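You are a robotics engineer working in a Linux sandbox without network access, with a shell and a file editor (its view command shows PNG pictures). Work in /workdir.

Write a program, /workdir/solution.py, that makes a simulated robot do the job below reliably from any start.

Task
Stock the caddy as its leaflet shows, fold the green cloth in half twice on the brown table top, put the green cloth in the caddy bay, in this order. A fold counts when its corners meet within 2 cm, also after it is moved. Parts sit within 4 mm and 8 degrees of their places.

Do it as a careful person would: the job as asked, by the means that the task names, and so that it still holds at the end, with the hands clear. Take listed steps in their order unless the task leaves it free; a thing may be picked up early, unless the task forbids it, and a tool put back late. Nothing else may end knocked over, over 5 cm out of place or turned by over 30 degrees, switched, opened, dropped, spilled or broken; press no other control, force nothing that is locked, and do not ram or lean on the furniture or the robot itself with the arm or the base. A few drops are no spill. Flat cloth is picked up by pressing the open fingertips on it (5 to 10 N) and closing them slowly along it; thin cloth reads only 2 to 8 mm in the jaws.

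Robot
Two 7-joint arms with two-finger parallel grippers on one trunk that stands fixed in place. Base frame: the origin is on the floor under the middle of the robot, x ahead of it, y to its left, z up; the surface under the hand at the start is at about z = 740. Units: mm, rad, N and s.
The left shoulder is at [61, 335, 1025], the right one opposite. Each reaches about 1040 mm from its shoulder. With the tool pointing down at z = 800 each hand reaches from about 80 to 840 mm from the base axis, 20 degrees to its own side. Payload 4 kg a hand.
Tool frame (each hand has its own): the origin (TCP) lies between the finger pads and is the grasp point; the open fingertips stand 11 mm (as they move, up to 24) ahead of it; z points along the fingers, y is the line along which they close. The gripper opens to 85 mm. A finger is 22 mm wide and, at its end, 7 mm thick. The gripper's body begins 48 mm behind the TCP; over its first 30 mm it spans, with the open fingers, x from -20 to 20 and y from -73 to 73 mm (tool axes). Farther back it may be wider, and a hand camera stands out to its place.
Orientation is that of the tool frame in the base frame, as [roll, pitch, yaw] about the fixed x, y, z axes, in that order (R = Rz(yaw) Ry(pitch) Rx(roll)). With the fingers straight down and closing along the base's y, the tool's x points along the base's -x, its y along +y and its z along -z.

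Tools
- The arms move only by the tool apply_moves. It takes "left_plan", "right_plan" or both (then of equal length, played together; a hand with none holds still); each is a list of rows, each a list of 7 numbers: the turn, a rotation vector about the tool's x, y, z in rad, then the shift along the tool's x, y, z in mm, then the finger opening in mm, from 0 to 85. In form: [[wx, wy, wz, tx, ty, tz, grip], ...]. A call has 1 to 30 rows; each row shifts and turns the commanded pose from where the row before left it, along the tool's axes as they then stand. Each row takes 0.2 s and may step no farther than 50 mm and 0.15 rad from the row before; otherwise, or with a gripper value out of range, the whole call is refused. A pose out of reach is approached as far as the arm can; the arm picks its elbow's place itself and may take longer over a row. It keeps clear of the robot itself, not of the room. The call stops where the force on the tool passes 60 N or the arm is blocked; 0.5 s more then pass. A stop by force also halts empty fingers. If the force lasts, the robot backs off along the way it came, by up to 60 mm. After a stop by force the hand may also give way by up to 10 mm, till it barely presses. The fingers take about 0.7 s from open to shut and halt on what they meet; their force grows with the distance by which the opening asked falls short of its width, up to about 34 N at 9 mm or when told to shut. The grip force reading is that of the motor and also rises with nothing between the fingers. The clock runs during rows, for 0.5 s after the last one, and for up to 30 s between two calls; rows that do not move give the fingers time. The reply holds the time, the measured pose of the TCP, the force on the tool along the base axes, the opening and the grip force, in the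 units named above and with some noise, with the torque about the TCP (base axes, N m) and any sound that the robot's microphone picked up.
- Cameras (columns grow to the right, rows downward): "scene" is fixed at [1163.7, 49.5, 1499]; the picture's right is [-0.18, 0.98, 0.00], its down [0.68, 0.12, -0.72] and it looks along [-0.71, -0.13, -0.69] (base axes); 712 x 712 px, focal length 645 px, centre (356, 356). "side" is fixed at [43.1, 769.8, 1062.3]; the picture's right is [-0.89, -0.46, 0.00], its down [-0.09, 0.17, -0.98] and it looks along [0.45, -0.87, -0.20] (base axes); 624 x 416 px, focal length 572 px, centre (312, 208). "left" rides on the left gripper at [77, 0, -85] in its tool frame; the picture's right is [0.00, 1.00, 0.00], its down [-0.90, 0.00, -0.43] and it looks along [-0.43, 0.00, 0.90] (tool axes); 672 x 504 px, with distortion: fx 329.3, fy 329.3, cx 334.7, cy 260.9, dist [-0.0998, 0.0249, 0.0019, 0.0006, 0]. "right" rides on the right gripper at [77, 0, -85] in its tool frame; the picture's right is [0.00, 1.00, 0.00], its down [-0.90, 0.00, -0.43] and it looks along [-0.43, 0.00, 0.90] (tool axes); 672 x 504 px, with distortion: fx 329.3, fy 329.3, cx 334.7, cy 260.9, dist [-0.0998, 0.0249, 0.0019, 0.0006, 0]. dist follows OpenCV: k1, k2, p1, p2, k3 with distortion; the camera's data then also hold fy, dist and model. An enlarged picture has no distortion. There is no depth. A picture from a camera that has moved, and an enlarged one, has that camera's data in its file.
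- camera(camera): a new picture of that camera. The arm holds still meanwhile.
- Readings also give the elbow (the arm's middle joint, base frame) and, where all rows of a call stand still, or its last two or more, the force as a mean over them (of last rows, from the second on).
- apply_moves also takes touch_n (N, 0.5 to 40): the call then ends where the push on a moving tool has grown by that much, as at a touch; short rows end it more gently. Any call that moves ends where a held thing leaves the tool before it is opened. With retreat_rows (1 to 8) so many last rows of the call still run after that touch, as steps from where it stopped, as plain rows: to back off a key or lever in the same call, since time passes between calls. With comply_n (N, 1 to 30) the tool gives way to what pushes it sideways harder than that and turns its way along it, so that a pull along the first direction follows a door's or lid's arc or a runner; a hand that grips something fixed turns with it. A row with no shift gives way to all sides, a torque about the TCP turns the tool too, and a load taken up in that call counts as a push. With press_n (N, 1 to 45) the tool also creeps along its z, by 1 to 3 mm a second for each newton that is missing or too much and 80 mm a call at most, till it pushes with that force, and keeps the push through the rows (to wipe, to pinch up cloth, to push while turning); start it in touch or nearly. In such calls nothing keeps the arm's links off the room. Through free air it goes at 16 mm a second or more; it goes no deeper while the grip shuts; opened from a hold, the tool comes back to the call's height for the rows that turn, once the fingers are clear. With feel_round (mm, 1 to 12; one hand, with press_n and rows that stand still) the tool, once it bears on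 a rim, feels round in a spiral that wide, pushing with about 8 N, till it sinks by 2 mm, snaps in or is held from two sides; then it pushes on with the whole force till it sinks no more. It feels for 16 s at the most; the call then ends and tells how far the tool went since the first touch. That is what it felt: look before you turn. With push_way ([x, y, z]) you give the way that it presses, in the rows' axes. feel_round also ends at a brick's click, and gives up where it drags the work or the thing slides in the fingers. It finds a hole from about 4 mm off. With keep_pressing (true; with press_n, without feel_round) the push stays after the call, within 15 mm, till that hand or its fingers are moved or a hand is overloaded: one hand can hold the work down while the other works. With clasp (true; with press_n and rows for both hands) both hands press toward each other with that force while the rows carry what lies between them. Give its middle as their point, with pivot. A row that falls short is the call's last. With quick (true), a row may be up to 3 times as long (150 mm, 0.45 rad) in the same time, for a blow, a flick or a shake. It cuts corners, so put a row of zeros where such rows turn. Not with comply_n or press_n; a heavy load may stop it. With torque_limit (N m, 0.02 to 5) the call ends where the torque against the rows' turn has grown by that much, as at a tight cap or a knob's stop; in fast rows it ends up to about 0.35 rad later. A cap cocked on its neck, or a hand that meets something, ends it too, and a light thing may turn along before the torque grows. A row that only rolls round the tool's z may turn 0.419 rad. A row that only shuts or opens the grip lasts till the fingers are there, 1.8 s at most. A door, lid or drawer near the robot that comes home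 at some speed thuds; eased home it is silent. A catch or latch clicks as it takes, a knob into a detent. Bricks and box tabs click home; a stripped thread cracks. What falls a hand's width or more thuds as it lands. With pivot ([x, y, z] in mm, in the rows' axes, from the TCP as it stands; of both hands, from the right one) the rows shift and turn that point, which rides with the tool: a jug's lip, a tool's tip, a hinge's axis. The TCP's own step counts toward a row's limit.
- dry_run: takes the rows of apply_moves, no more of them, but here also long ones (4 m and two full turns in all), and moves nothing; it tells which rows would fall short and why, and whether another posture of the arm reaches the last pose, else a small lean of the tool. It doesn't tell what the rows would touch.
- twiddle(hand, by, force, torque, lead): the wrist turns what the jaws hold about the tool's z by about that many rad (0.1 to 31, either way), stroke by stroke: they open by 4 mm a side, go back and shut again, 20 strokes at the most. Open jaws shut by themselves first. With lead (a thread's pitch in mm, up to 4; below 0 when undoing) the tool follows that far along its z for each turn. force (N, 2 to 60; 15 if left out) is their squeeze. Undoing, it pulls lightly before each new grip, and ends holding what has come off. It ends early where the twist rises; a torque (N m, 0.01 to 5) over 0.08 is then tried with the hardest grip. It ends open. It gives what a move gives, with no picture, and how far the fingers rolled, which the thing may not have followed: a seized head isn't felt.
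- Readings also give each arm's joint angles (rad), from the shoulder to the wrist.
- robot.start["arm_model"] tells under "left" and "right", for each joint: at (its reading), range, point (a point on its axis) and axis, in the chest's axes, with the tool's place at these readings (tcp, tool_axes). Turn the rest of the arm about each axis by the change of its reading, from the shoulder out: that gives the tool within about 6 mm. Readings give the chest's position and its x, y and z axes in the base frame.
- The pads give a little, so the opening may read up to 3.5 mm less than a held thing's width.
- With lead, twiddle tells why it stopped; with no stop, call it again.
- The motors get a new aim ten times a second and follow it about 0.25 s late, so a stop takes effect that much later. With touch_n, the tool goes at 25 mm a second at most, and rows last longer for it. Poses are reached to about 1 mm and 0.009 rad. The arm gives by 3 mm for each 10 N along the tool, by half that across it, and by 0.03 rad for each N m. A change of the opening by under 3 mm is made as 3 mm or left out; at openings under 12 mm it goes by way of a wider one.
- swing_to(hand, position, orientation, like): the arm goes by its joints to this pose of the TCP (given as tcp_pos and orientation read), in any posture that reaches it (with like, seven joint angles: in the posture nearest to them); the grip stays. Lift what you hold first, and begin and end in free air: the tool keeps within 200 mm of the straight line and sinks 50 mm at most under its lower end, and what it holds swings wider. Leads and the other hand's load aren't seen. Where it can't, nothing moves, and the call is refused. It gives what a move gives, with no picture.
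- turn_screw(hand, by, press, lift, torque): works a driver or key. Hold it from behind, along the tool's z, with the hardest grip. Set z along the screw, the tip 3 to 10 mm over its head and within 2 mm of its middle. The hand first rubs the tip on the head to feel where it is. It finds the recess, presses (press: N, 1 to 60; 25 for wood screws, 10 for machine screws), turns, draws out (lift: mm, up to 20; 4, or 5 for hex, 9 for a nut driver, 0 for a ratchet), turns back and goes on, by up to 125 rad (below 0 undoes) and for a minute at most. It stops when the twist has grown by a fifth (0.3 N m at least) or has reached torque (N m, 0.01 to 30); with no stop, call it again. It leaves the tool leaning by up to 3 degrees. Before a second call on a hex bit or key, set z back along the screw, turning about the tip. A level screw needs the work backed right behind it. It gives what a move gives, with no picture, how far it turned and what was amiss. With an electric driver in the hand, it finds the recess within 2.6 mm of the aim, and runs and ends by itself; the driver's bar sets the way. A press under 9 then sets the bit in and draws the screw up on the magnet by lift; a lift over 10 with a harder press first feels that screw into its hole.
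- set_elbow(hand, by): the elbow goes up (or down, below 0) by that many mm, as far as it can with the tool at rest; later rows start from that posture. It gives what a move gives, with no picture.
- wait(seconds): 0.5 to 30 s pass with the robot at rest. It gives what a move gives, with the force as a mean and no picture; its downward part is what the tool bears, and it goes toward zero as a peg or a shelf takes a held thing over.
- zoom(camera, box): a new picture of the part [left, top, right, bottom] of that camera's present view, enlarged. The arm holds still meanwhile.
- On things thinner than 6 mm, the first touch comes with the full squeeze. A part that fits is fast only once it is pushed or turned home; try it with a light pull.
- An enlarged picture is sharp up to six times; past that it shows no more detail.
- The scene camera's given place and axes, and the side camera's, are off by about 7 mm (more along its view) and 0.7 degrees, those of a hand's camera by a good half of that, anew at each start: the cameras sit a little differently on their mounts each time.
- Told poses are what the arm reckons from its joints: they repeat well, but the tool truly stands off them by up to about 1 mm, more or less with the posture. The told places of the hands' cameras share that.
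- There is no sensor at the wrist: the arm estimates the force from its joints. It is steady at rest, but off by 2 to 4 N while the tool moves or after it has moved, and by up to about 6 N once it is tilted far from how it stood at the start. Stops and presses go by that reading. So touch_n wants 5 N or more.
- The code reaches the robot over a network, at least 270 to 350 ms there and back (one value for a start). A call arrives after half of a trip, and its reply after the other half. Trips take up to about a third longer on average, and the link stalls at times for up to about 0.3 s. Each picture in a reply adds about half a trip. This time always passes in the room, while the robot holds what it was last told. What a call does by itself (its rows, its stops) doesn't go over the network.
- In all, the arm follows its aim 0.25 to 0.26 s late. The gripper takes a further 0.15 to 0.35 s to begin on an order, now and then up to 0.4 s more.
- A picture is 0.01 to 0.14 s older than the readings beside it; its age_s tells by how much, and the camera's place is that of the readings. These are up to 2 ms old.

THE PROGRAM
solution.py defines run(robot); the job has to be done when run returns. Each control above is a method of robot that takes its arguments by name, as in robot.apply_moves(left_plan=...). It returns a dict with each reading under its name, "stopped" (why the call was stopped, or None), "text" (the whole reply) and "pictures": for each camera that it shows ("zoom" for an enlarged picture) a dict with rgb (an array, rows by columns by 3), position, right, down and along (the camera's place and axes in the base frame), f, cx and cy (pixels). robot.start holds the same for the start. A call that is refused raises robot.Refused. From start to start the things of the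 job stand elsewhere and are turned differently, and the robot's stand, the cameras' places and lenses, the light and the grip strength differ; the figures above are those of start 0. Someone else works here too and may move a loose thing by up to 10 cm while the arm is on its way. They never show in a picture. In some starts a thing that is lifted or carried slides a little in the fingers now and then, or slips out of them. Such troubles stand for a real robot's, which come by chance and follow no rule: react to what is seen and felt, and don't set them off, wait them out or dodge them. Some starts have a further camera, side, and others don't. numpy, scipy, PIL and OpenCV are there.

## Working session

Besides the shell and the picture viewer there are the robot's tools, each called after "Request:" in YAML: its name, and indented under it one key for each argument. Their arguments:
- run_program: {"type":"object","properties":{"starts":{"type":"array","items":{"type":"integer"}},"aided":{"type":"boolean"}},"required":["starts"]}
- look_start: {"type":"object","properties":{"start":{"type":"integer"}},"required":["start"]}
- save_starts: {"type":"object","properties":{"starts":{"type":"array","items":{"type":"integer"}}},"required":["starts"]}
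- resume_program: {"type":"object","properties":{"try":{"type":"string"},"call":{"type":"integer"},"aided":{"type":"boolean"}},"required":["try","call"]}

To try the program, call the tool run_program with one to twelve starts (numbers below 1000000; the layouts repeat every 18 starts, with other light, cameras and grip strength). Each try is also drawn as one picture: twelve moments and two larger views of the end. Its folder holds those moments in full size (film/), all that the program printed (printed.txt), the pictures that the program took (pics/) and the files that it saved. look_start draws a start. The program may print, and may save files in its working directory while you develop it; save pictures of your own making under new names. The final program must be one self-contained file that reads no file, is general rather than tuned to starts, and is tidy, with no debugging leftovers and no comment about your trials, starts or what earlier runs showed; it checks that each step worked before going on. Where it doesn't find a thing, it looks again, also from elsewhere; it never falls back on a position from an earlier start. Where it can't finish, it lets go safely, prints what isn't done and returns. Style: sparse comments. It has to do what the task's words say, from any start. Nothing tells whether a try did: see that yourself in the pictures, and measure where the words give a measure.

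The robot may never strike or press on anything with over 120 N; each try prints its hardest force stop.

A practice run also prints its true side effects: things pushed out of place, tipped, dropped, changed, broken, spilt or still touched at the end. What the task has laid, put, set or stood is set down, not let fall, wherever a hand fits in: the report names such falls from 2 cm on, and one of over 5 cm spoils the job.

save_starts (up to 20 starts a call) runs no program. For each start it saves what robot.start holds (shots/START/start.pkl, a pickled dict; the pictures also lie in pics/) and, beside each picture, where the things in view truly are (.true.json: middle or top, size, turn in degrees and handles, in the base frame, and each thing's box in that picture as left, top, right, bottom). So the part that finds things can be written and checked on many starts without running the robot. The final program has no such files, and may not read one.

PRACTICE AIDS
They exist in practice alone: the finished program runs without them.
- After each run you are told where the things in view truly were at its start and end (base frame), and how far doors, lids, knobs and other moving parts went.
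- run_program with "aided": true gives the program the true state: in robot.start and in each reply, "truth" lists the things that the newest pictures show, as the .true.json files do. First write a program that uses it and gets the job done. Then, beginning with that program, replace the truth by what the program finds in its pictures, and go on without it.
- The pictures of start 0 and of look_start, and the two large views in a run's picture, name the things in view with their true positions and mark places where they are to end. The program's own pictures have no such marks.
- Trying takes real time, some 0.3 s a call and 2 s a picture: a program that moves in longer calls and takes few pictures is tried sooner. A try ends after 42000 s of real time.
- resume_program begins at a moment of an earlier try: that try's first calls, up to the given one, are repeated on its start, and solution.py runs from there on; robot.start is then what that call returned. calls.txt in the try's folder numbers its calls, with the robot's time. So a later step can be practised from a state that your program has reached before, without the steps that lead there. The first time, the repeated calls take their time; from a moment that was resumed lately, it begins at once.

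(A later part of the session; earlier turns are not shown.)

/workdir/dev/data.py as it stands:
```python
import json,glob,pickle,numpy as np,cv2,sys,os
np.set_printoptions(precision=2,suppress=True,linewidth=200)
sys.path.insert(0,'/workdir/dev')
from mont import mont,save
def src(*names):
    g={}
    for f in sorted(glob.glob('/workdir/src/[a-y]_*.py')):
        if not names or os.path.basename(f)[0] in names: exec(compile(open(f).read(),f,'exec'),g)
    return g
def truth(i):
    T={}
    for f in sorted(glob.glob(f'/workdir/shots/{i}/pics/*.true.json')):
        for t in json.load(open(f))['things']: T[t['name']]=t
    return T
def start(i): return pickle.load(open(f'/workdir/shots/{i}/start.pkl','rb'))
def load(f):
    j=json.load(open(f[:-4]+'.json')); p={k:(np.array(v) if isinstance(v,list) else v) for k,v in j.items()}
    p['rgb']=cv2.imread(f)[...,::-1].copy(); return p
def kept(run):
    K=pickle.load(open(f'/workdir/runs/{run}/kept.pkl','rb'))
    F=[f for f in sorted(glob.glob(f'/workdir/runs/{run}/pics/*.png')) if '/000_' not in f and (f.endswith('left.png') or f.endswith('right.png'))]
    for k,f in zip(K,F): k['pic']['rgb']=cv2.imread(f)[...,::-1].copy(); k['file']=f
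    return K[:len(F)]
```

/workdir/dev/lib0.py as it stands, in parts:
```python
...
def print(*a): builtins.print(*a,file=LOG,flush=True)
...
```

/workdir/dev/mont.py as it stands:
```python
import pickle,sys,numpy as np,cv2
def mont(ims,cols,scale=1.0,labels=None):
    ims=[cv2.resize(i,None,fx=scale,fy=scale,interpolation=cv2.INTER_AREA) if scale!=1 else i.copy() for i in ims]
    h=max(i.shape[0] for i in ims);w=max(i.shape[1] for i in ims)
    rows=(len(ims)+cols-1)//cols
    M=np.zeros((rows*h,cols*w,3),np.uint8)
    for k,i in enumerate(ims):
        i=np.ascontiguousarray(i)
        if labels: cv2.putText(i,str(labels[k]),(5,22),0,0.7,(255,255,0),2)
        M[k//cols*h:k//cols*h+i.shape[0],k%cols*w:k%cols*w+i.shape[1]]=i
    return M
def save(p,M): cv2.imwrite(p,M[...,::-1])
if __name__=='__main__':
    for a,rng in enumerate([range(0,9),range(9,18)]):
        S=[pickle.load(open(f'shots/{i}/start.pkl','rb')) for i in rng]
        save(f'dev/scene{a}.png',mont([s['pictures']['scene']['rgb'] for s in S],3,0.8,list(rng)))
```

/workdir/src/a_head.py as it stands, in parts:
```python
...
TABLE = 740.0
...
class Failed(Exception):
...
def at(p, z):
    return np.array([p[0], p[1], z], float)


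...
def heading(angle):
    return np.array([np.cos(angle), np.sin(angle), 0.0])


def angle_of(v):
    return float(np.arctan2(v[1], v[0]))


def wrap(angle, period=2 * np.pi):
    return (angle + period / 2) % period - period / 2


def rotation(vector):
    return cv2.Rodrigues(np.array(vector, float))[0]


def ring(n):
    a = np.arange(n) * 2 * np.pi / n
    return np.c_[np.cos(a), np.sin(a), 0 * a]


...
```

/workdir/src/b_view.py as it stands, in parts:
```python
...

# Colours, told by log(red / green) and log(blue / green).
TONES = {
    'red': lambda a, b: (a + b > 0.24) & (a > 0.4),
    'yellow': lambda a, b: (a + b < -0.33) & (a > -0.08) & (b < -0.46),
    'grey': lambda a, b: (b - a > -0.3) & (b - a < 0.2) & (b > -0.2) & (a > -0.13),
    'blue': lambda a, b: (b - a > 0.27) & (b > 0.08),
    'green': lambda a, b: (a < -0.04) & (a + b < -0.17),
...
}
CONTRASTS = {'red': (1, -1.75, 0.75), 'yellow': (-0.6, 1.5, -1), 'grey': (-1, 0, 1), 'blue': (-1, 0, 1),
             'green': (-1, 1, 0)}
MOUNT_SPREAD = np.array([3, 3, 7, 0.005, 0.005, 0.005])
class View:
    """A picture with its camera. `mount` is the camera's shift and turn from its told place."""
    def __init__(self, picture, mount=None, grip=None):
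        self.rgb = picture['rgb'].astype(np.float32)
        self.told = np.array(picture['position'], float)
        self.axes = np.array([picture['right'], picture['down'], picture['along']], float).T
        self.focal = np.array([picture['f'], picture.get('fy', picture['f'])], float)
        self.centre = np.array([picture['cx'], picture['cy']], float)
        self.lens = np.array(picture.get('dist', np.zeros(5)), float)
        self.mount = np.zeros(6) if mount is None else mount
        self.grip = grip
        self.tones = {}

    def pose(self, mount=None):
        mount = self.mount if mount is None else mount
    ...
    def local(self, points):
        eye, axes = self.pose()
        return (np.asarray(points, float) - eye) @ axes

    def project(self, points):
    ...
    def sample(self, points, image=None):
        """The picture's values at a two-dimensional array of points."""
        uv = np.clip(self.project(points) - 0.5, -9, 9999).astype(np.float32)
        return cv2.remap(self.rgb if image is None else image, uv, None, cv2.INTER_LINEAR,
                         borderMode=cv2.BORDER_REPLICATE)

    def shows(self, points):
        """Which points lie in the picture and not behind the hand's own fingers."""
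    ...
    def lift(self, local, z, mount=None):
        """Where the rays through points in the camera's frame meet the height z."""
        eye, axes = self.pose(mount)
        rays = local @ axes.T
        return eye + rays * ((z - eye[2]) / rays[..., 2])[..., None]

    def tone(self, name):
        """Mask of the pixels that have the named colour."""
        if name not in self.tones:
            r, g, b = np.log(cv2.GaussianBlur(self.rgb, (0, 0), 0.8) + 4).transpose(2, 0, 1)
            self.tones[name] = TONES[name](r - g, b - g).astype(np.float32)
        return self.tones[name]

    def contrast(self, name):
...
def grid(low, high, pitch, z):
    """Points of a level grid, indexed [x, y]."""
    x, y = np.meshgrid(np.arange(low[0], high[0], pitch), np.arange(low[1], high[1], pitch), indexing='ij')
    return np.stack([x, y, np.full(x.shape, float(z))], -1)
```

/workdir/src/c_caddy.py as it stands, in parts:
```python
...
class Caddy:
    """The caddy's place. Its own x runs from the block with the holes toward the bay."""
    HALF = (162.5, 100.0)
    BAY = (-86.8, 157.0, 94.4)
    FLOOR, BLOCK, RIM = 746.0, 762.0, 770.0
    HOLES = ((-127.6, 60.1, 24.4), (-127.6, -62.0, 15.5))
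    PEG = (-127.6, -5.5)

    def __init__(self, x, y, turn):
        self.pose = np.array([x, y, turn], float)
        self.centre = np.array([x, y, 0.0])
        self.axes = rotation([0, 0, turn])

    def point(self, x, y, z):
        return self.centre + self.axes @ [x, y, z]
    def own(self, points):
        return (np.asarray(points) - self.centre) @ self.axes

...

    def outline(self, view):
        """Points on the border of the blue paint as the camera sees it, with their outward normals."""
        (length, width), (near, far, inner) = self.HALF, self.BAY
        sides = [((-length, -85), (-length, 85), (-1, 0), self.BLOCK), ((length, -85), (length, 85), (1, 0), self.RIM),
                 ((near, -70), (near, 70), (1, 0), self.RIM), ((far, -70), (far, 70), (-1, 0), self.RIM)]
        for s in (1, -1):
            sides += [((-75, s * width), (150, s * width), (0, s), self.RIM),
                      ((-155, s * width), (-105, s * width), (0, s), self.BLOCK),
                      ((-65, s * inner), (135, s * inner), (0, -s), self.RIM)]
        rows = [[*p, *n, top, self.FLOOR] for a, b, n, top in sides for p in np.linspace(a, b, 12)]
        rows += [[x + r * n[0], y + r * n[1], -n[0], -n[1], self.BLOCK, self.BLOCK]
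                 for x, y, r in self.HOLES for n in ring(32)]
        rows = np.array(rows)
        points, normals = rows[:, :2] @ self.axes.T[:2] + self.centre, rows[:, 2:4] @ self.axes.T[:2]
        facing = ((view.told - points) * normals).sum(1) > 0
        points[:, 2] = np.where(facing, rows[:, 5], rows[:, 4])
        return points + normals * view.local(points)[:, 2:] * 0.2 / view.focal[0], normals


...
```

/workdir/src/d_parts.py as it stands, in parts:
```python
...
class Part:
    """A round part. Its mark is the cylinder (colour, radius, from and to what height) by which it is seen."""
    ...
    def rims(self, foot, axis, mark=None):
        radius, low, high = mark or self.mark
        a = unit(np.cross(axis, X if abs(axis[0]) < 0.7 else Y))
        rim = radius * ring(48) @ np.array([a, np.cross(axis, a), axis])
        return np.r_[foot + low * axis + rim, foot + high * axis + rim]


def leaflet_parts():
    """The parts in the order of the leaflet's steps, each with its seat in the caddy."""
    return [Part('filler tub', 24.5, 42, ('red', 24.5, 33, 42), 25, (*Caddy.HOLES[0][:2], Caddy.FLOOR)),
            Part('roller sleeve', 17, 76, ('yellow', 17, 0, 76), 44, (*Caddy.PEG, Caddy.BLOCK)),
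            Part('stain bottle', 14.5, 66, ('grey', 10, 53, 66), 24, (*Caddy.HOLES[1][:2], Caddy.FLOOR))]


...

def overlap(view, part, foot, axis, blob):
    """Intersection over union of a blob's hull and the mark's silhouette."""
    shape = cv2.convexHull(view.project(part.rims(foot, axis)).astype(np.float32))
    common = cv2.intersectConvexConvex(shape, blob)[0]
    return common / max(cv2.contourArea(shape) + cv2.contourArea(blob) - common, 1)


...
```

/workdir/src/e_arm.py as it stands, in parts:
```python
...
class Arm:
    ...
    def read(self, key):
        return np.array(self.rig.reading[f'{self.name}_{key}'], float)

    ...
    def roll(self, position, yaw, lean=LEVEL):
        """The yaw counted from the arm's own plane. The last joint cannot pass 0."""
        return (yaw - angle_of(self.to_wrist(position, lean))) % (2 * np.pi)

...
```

View /workdir/dev/a.png

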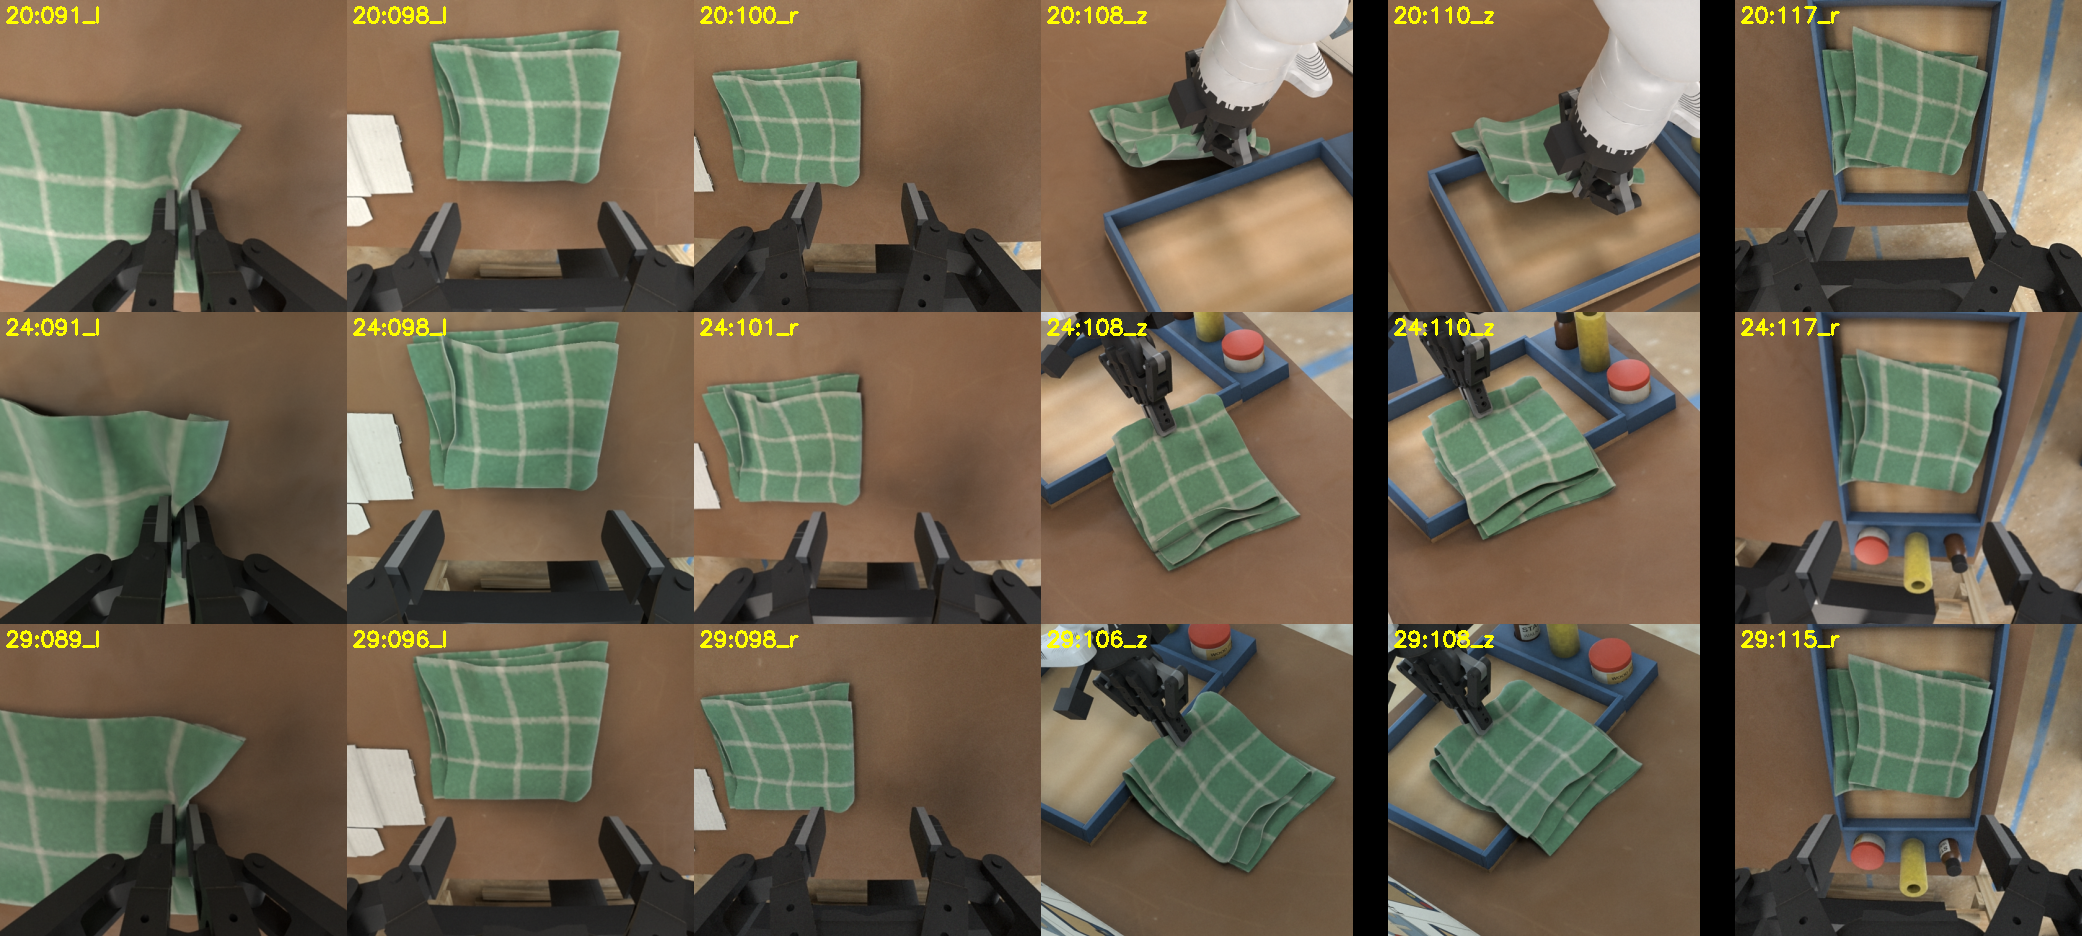

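```bash
cd /workdir; python3 - <<'E'
import re
p='src/c_caddy.py'; s=open(p).read()
s=s.replace("PEG = (-127.6, -5.5)","PEG = (-127.3, -6.0)")
open(p,'w').write(s)
p='src/d_parts.py'; s=open(p).read()
s=s.replace("""Part('filler tub', 24.5, 42, ('red', 24.5, 33, 42), 25,""","""Part('filler tub', 24.5, 42, ('red', 24.4, 34.2, 41.7), 25,""")
s=s.replace("""Part('roller sleeve', 17, 76, ('yellow', 17, 0, 76), 44,""","""Part('roller sleeve', 17, 76, ('yellow', 16.7, 1.7, 76.1), 44,""")
s=s.replace("""Part('stain bottle', 14.5, 66, ('grey', 10, 53, 66), 24,""","""Part('stain bottle', 14.5, 66, ('grey', 10.4, 51.3, 66), 24,""")
i=s.index('def overlap(')
s=s[:i]+'''def silhouette(view, part, foot, axis):
    return cv2.convexHull(view.project(part.rims(foot, axis)).astype(np.float32))


def guess_part(view, part, floor):
    """Poses (foot, axis), standing or lying, that would explain a blob of the mark's colour."""
    mask = cv2.morphologyEx(view.tone(part.tone).astype(np.uint8), cv2.MORPH_OPEN, np.ones((3, 3)))
    middle = (part.mark[1] + part.mark[2]) / 2
    for contour in cv2.findContours(mask, cv2.RETR_EXTERNAL, cv2.CHAIN_APPROX_SIMPLE)[0]:
        blob = cv2.convexHull(contour).astype(np.float32) + 0.5
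        m = cv2.moments(blob)
        if m['m00'] < 40 or cv2.contourArea(contour) < 0.5 * m['m00']:
            continue
        ray = view.ray([m['m10'] / m['m00'], m['m01'] / m['m00']])
        for axis in [Z, -Z, *ring(24)]:
            rise = part.radius if axis[2] == 0 else middle if axis[2] > 0 else part.height - middle
            centre = view.lift(ray, floor(view.lift(ray, TABLE + rise)) + rise)
            if not (250 < centre[0] < 1050 and abs(centre[1]) < 750 and view.shows(centre)):
                break
            shape = silhouette(view, part, centre - middle * axis, axis)
            common = cv2.intersectConvexConvex(shape, blob)[0]
            if common > 0.5 * (cv2.contourArea(shape) + m['m00'] - common):
                yield centre - middle * axis, axis


def evidence(view, part, foot, axis):
    """How much more of the mark's colour the picture has inside its silhouette than just round it."""
    if not view.shows(foot + axis * part.mark[2]):
        return 0.0
    shape = silhouette(view, part, foot, axis)[:, 0] - 0.5
    low = np.maximum(shape.min(0).astype(int) - 12, 0)
    high = shape.max(0).astype(int) + 13
    colour = view.tone(part.tone)[low[1]:high[1], low[0]:high[0]]
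    inside = cv2.fillConvexPoly(np.zeros(colour.shape, np.uint8), ((shape - low) * 16).astype(np.int32), 1, shift=4)
    around = cv2.dilate(inside, np.ones((17, 17))) > cv2.dilate(inside, np.ones((3, 3)))
    return float(colour[inside > 0].mean() - 1.5 * colour[around].mean()) if around.any() else 0.0


def spot_part(views, part, floor):
    """The pose (foot, axis) on which two pictures from different places agree best, or None."""
    best = (0.45, None)
    for view in views:
        for pose in guess_part(view, part, floor):
            scores = sorted(evidence(v, part, *pose) for v in views)
            score = (scores[-1] + 2 * scores[-2]) / 3 - (0 if pose[1][2] > 0 else 0.06)
            if score > best[0]:
                best = (score, pose)
    SC.append(best[0])  #dev
    return best[1]


SC = []  #dev
'''
open(p,'w').write(s)
E
cat > dev/t10.py <<'E'
from data import *
import time
g=src('a','b','c','d'); globals().update(g)
for st in (20,22,24,27,29,30,32):
    K=kept(f'012_start{st}'); mount=K[6]['mount']
    V=[View(k['pic'],mount,k['width']) for k in K[3:6]]
    T=K[6]['truth']; out=[]
    t0=time.time()
    for p in leaflet_parts():
        r=spot_part(V,p,lambda q:TABLE); sc=SC[-1]
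        tf=at(T[p.name]['centre'],TABLE)
        ev=[round(evidence(v,p,tf,Z),2) for v in V]
        # best false positive: blank the true part
        W=[View(k['pic'],mount,k['width']) for k in K[3:6]]
        for v in W:
            m=v.tone(p.tone); s=silhouette(v,p,tf,Z).astype(np.int32); cv2.fillConvexPoly(m,s,0); cv2.polylines(m,[s],True,0,9)
        f=spot_part(W,p,lambda q:TABLE)
        out.append(f"{p.tone[:3]} {None if r is None else ((r[0]-tf)[:2].round(1),r[1][2])} {sc:.2f} {ev} FP {None if f is None else (f[0].round(),round(SC[-1],2))}")
    print(st,round(time.time()-t0,1),*out,sep='\n   ')
E
cd dev; python3 t10.py
```

```text
20
   0.7
   red (array([0.9, 1.2]), np.float64(1.0)) 0.97 [0.96, 0.95, 0.95] FP None
   yel (array([8.4, 7.5]), np.float64(-1.0)) 0.70 [0.76, 0.0, 0.75] FP None
   gre (array([0.2, 0.5]), np.float64(1.0)) 0.83 [0.87, 0.82, 0.78] FP None
22
   1.0
   red (array([ 0.7, -2.1]), np.float64(1.0)) 0.93 [0.98, 0.0, 0.92] FP None
   yel (array([5.2, 5.6]), np.float64(1.0)) 0.72 [0.74, 0.77, 0.76] FP None
   gre (array([0.1, 0.7]), np.float64(1.0)) 0.78 [0.8, 0.64, 0.75] FP None
24
   0.8
   red (array([-0.9, -1.1]), np.float64(1.0)) 0.98 [0.95, 0.95, 0.94] FP None
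   yel (array([4.8, 8.6]), np.float64(1.0)) 0.68 [0.67, 0.74, 0.68] FP None
   gre (array([0.5, 1.1]), np.float64(1.0)) 0.80 [0.7, 0.77, 0.83] FP (array([ 358., -224.,  754.]), 0.53)
27
   1.0
   red (array([-0.3,  1. ]), np.float64(1.0)) 0.97 [0.95, 0.0, 0.94] FP None
   yel (array([-7.9,  2.7]), np.float64(1.0)) 0.74 [0.76, 0.81, 0.79] FP None
   gre (array([-1.1,  0.3]), np.float64(1.0)) 0.80 [0.83, 0.68, 0.77] FP (array([ 819., -143.,  754.]), 0.49)
29
   1.0
   red (array([-1.9, -1.3]), np.float64(1.0)) 0.98 [0.92, 0.92, 0.92] FP None
   yel (array([5.1, 1.9]), np.float64(1.0)) 0.63 [0.68, 0.77, 0.8] FP None
   gre (array([-1.8, -1.6]), np.float64(1.0)) 0.74 [0.68, 0.6, 0.67] FP None
30
   1.0
   red (array([1. , 1.4]), np.float64(1.0)) 0.94 [0.92, 0.89, 0.9] FP None
   yel (array([ 3.1, 10. ]), np.float64(1.0)) 0.65 [0.73, 0.7, 0.7] FP None
   gre (array([1.2, 0.1]), np.float64(1.0)) 0.88 [0.87, 0.88, 0.83] FP (array([ 418., -172.,  754.]), 0.52)
32
   0.9
   red (array([-0.3, -0. ]), np.float64(1.0)) 0.98 [0.98, 0.97, 0.97] FP None
   yel (array([10.1,  8.9]), np.float64(-1.0)) 0.67 [0.67, 0.0, 0.69] FP None
   gre (array([0.2, 0.5]), np.float64(1.0)) 0.64 [0.78, 0.56, 0.52] FP None
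```

```bash
cd /workdir/dev; cat > t11.py <<'E'
from data import *
g=src('a','b','c','d'); globals().update(g)
I=[];L=[]
P=leaflet_parts()
for st in (20,24,29,32):
    K=kept(f'012_start{st}'); mount=K[6]['mount']; T=K[6]['truth']
    for p,ks in ((P[1],K[3:6]),(P[2],K[4:5])):
      for k in ks:
        v=View(k['pic'],mount,k['width']); tf=at(T[p.name]['centre'],TABLE)
        u=v.project(tf+35*Z).astype(int); 
        im=cv2.copyMakeBorder(k['pic']['rgb'],50,50,50,50,0)[u[1]:u[1]+100,u[0]:u[0]+100]; m=cv2.copyMakeBorder(v.tone(p.tone),50,50,50,50,0)[u[1]:u[1]+100,u[0]:u[0]+100]
        if im.shape[:2]!=(100,100): im=np.zeros((100,100,3),np.uint8); m=np.zeros((100,100),np.float32)
        im=cv2.resize(im,None,fx=3,fy=3,interpolation=cv2.INTER_CUBIC); m=cv2.resize(m,None,fx=3,fy=3,interpolation=0)
        cv2.drawContours(im,cv2.findContours(m.astype(np.uint8),cv2.RETR_LIST,cv2.CHAIN_APPROX_NONE)[0],-1,(0,0,255),1)
        I.append(im); L.append(str(st))
save('a.png',mont(I,8,0.7,L))
E
python3 t11.py
```

```text
(no output)
```

View /workdir/dev/a.png

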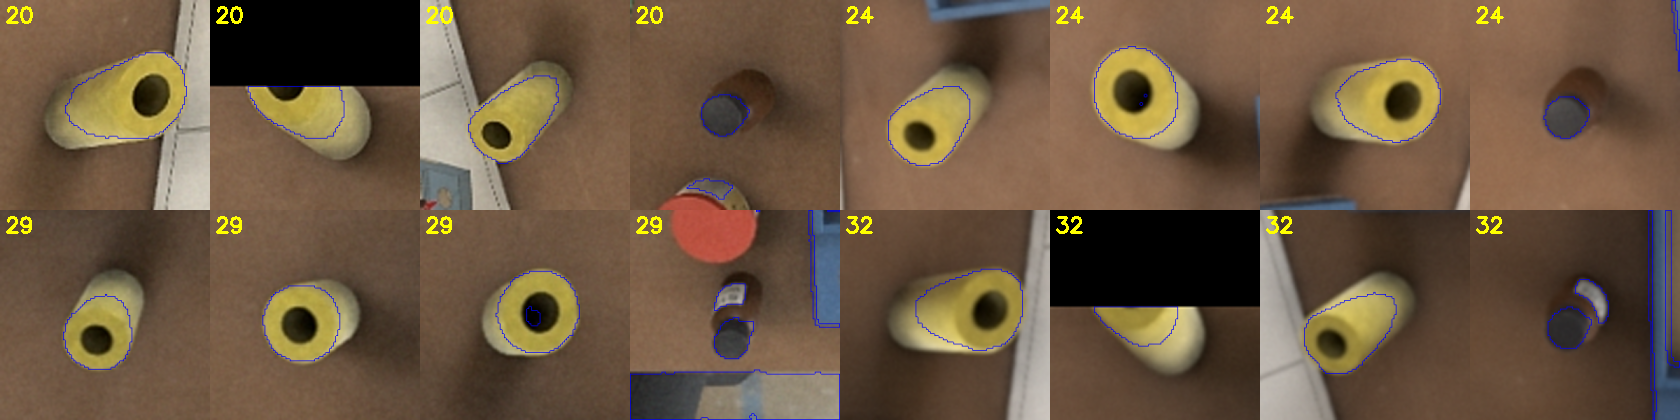

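```bash
cd /workdir/dev; cat > t12.py <<'E'
from data import *
g=src('a','b','c','d'); globals().update(g)
P=leaflet_parts(); p=P[1]
D=[]
for st in (20,22,24,27,29,30,32):
    K=kept(f'012_start{st}'); mount=K[6]['mount']; T=K[6]['truth']
    for k in K[3:7]: D.append((k['pic'],mount,k['width'],at(T[p.name]['centre'],TABLE)))
for i in range(36):
    S=start(i); T=truth(i)
    for c in ('scene',):
        if c in S['pictures']: D.append((S['pictures'][c],None,None,at(T[p.name]['centre'],TABLE)))
for name,f in dict(cur=TONES['yellow'],
  b=lambda a,b:(a+b<-0.2)&(a>-0.08)&(b<-0.25),
  c=lambda a,b:(a+b<-0.12)&(a>-0.08)&(b<-0.2),
  d=lambda a,b:(1.6*a+b<-0.05)&(a>-0.08)&(b<-0.2),
  e=lambda a,b:(2*a+b<0)&(a>-0.08)&(b<-0.2),
  f=lambda a,b:(2*a+b<-0.08)&(a>-0.08)&(b<-0.2)).items():
    TONES['yellow']=f
    E=np.array([evidence(View(pic,m,w),p,tf,Z) for pic,m,w,tf in D]); h,s=E[:28],E[28:]
    print(name,np.percentile(h[h!=0],[0,10,50]),np.percentile(s[s!=0],[0,10,50]))
E
python3 t12.py
```

```text
cur [0.67 0.68 0.75] [-0.19 -0.13  0.42]
b [0.59 0.82 0.91] [-0.17 -0.09  0.38]
c [0.4  0.82 0.89] [-0.18 -0.1   0.37]
d [0.51 0.88 0.93] [-0.19 -0.11  0.37]
e [0.53 0.89 0.93] [-0.19 -0.11  0.37]
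f [0.58 0.87 0.95] [-0.2  -0.12  0.39]
```

```bash
cd /workdir; sed -i "s/'yellow': lambda a, b: .*/'yellow': lambda a, b: (2 * a + b < -0.08) \& (a > -0.08) \& (b < -0.22),/" src/b_view.py; cd dev; python3 t10.py | grep yel; cat > t13.py <<'E'
from data import *
g=src('a','b','c','d'); globals().update(g)
I=[];L=[]
def plan(v,C):
    c=C.mean(0); a=angle_of(C[1]-C[0]+C[2]-C[3]); cells=at(c,0)+grid((-190,-220),(190,220),0.75,741)@rotation(a*Z).T
    im=v.sample(cells).astype(np.uint8); m=v.sample(cells,v.tone('green'))>.5
    im[~v.shows(cells)]//=3
    im=np.ascontiguousarray(im)
    cv2.drawContours(im,cv2.findContours(m.astype(np.uint8),cv2.RETR_LIST,cv2.CHAIN_APPROX_NONE)[0],-1,(255,0,0),1)
    return im[::-1,::-1]
for st,j in ((20,0),(22,1),(24,2),(27,0),(30,1),(32,2)):
    K=kept(f'012_start{st}'); k=K[j]; C=np.array(k['truth']['green cloth']['own_corners'])
    I.append(plan(View(k['pic'],None,k['width']),C)); L.append(str(st))
for i,c in ((1,'left'),(1,'scene')):
    C=np.array(truth(i)['green cloth']['own_corners']); C[1]=C[0]+C[2]-C[3]
    I.append(plan(View(start(i)['pictures'][c]),C)); L.append(f'{i}{c}')
save('a.png',mont(I,4,0.8,L))
E
python3 t13.py
```

```text
   yel (array([5.9, 1.5]), np.float64(1.0)) 0.83 [0.95, 0.0, 0.96] FP None
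   yel (array([2.1, 2.1]), np.float64(1.0)) 0.84 [0.96, 0.99, 0.99] FP None
   yel (array([3. , 5.6]), np.float64(1.0)) 0.86 [0.88, 0.9, 0.81] FP None
   yel (array([-5.1,  1.4]), np.float64(1.0)) 0.86 [0.91, 0.91, 0.9] FP None
   yel (array([-1.9,  2.8]), np.float64(1.0)) 0.87 [0.97, 0.94, 0.93] FP None
   yel (array([3., 3.]), np.float64(1.0)) 0.87 [0.95, 0.91, 0.98] FP None
   yel (array([4.8, 3.3]), np.float64(1.0)) 0.80 [0.9, 0.0, 0.95] FP None
```

View /workdir/dev/a.png

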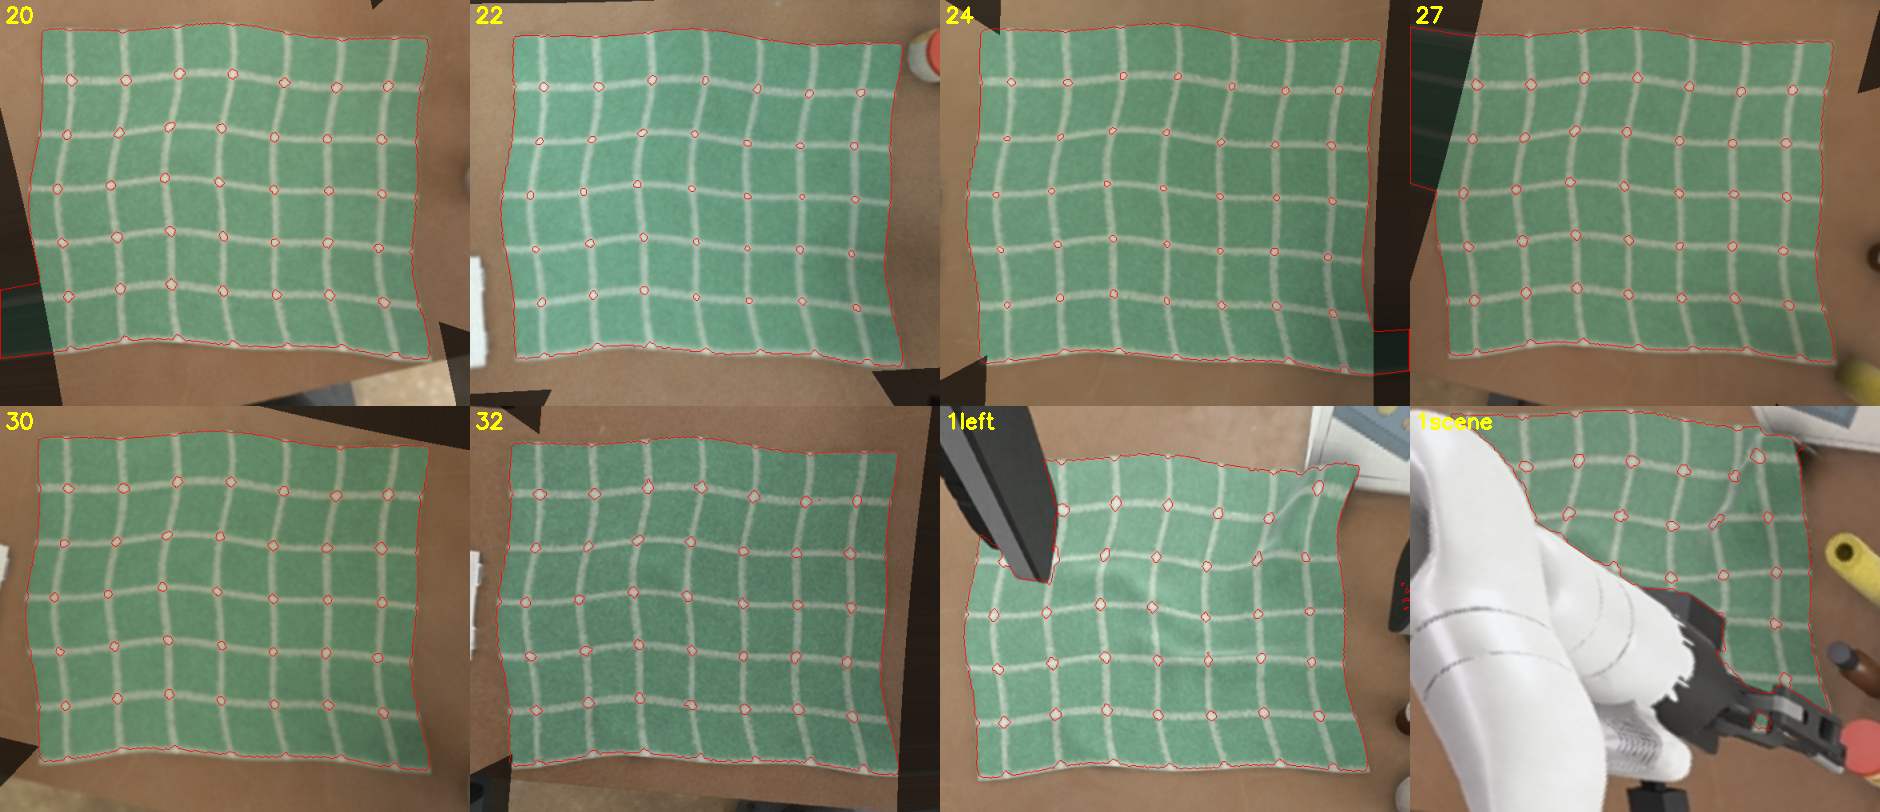

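```bash
cd /workdir; python3 - <<'E'
p='src/b_view.py'; s=open(p).read()
a=s.index('# Colours, told by'); b=s.index('CONTRASTS')
s=s[:a]+'''# Colours, told by log(red / green), log(blue / green) and the log of the brightness against the picture's median.
TONES = {
    'red': lambda a, b, light: (a + b > 0.24) & (a > 0.4),
    'yellow': lambda a, b, light: (2 * a + b < -0.08) & (a > -0.08) & (b < -0.22),
    'grey': lambda a, b, light: (b - a > -0.3) & (b - a < 0.2) & (b > -0.2) & (a > -0.13) & (light < 0.05),
    'blue': lambda a, b, light: (b - a > 0.27) & (b > 0.08),
    'green': lambda a, b, light: (a < -0.04) & (a + b < -0.17),
}
'''+s[b:]
s=s.replace("""        self.tones = {}

""","""        r, g, b = np.log(cv2.GaussianBlur(self.rgb, (0, 0), 0.8) + 4).transpose(2, 0, 1)
        self.hues, self.tones = (r - g, b - g, g - np.median(g)), {}

""")
s=s.replace("""            r, g, b = np.log(cv2.GaussianBlur(self.rgb, (0, 0), 0.8) + 4).transpose(2, 0, 1)
            self.tones[name] = TONES[name](r - g, b - g).astype(np.float32)""","""            self.tones[name] = TONES[name](*self.hues).astype(np.float32)""")
s=s.replace(""", 'blue': (-1, 0, 1),
             'green': (-1, 1, 0)}""",""", 'blue': (-1, 0, 1)}""")
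open(p,'w').write(s)
p='src/c_caddy.py'; s=open(p).read()
s=s.replace("""    def outline(self, view):""","""    def floor(self, point):
        \"\"\"The height of what bears a thing at this place.\"\"\"
        x, y, _ = self.own(point)
        return TABLE if max(abs([x, y] / np.array(self.HALF))) > 1 else self.BLOCK if x < self.BAY[0] else self.FLOOR

    def outline(self, view):""")
open(p,'w').write(s)
E
cat > src/d_sheet.py <<'E'
# ---------------------------------------------------------------- the cloth

CLOTH = np.array([305.0, 365.0])


def disc(radius):
    return cv2.getStructuringElement(cv2.MORPH_ELLIPSE, (2 * radius + 1,) * 2)


def largest(mask):
    """The mask's largest patch, without holes."""
    contours = cv2.findContours(mask.astype(np.uint8), cv2.RETR_EXTERNAL, cv2.CHAIN_APPROX_NONE)[0]
    patch = np.zeros(mask.shape, np.uint8)
    return cv2.drawContours(patch, [max(contours, key=cv2.contourArea)], -1, 1, -1) if contours else patch


def spot_cloth(views):
    """The middle of the green that the pictures show on the table, or None."""
    cells = grid((280, -600), (1000, 750), 4, TABLE)
    green = sum(v.sample(cells, v.tone('green')) * v.shows(cells) for v in views) > 0.5
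    patch = cells[largest(cv2.morphologyEx(green.astype(np.uint8), cv2.MORPH_CLOSE, disc(2))) > 0]
    return patch.mean(0) if len(patch) > 300 else None


class Sheet:
    """The cloth's outline in one picture, laid on the height z: a point for each square millimetre."""

    def __init__(self, view, around, z=TABLE + 1.5):
        cells = grid(around - 380, around + 380, 1, z)
        shown = view.shows(cells)
        green = (view.sample(cells, view.tone('green')) > 0.5) & shown
        green = largest(cv2.morphologyEx(cv2.morphologyEx(green.astype(np.uint8), cv2.MORPH_CLOSE, disc(5)),
                                         cv2.MORPH_OPEN, disc(2)))
        if green.sum() < 3000:
            raise Failed('the cloth is not in view')
        # A pale stripe may run along the edge; it is less red than the table.
        red, near = view.sample(cells, view.hues[0]), cv2.dilate(green, disc(6)) > 0
        table = np.percentile(red[(cv2.dilate(green, disc(14)) > 0) & ~near & shown], 70)
        pale = (red < table - 0.17) & (view.sample(cells, view.hues[1]) < 0.05) & near & shown
        self.view, self.points = view, cells[largest(pale | (green > 0)) > 0]
        self.centre, self.area = self.points.mean(0), len(self.points)

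    def turn(self):
        """The direction of the sides that run most nearly away from the robot."""
        return wrap(np.radians(cv2.minAreaRect(self.points[:, :2].astype(np.float32))[2]), np.pi / 2)

    def corners(self, turn):
        """Near right, far right, far left and near left; NaN for one that is hidden."""
        found = []
        for way in (heading(turn + np.pi / 4 * k) for k in (-3, -1, 1, 3)):
            corner = self.points[np.argpartition(self.points @ way, -100)[-100:]].mean(0) + 6 * way
            found.append(corner if self.view.shows(corner + 9 * ring(8)).all() else np.full(3, np.nan))
        return np.array(found)


def sound_corners(corners):
    """The flat cloth's corners, with one that is hidden or rucked up rebuilt from the rest. None if they don't fit."""
    sides = abs(np.linalg.norm(corners - np.roll(corners, -1, 0), axis=1) - np.tile(CLOTH, 2))
    if np.all(sides < 9):
        return corners
    for k in range(4):
        if sides[(k + 1) % 4] < 9 and sides[(k + 2) % 4] < 9:
            corners = corners.copy()
            corners[k] = corners[k - 1] + corners[k - 3] - corners[k - 2]
            return corners
    return None


def calibrate_on_cloth(sheets, mount):
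    """Sets the camera's `mount` so that its pictures of the flat cloth agree. Gives the corners, or None."""
    turn = sheets[0].turn()
    rays = [s.view.local(s.corners(turn)) for s in sheets]

    def lifted(x):
        seen = np.array([s.view.lift(r, TABLE + 1.5, x) for s, r in zip(sheets, rays)])
        return seen, np.nansum(seen, 0) / np.where(np.isfinite(seen).any(0), np.isfinite(seen).sum(0), np.nan)

    def misses(x):
        seen, corners = lifted(x)
        sides = np.linalg.norm(corners - np.roll(corners, -1, 0), axis=1) - np.tile(CLOTH, 2)
        return np.nan_to_num(np.r_[(seen - corners)[..., :2].ravel(), sides, x / MOUNT_SPREAD * 0.7])

    x = least_squares(misses, mount, loss='soft_l1', x_scale=MOUNT_SPREAD).x
    fit = least_squares(misses, x, loss='cauchy', x_scale=MOUNT_SPREAD)
    seen, corners = lifted(fit.x)
    if (np.linalg.norm(seen - corners, axis=-1) < 3).sum() < 8:
        return None
    mount[:] = fit.x
    return sound_corners(corners)


E
cd dev; python3 t10.py | grep gre;  cat > t14.py <<'E'
from data import *
import time
np.set_printoptions(precision=1)
g=src('a','b','c','d'); globals().update(g)
for st in (18,19,20,21,22,24,26,27,29,30,32,34):
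    try: K=kept(f'012_start{st}')
    except Exception as e: continue
    C=np.array(K[0]['truth']['green cloth']['own_corners']); mount=np.zeros(6); t0=time.time()
    V=[View(k['pic'],mount,k['width']) for k in K[:3]]
    c=spot_cloth(V[:1]); S=[Sheet(v,c) for v in V]
    Q=calibrate_on_cloth(S,mount); R=rotation(S[0].turn()*Z)
    print(st,round(time.time()-t0,1),mount*[1,1,1,57,57,57],None if Q is None else ((Q-C)@R)[:,:2].ravel(), [int(np.isfinite(s.corners(S[0].turn())[:,0]).sum()) for s in S])
E
python3 t14.py
```

```text
   gre (array([0.2, 0.5]), np.float64(1.0)) 0.83 [0.87, 0.82, 0.78] FP None
   gre (array([0.1, 0.7]), np.float64(1.0)) 0.85 [0.85, 0.78, 0.83] FP None
   gre (array([1. , 1.5]), np.float64(1.0)) 0.80 [0.77, 0.77, 0.83] FP None
   gre (array([-1.1,  0.3]), np.float64(1.0)) 0.80 [0.83, 0.71, 0.77] FP None
   gre (array([-1.1, -1.8]), np.float64(1.0)) 0.82 [0.75, 0.69, 0.8] FP None
   gre (array([1.2, 0.1]), np.float64(1.0)) 0.89 [0.87, 0.88, 0.86] FP None
   gre (array([0.2, 0.5]), np.float64(1.0)) 0.75 [0.81, 0.72, 0.72] FP None
20 0.5 [-5.3 -3.3 -2.1 -0.1 -0.   0. ] [-0.5 -0.5  1.4  0.4  0.6  1.   1.3  0.3] [3, 3, 3]
22 0.5 [0. 0. 0. 0. 0. 0.] None [2, 3, 2]
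24 0.6 [0. 0. 0. 0. 0. 0.] None [0, 4, 0]
27 0.5 [-1.9  2.9 -0.2 -0.  -0.1 -0. ] [-0.4 -0.6  0.3  1.4 -1.1  1.4 -0.9  0.4] [3, 3, 3]
29 0.5 [-4.2  2.4  3.7 -0.4 -0.1  0. ] [-1.8 -0.1 -1.4 -1.1 -1.2 -0.1 -0.6 -0.2] [3, 2, 3]
30 0.5 [ 2.2  1.   3.6 -0.1 -0.  -0. ] [ 0.1 -1.1  1.  -1.1  0.5 -0.3  1.2 -1. ] [3, 2, 3]
32 0.5 [0. 0. 0. 0. 0. 0.] None [2, 3, 2]
```

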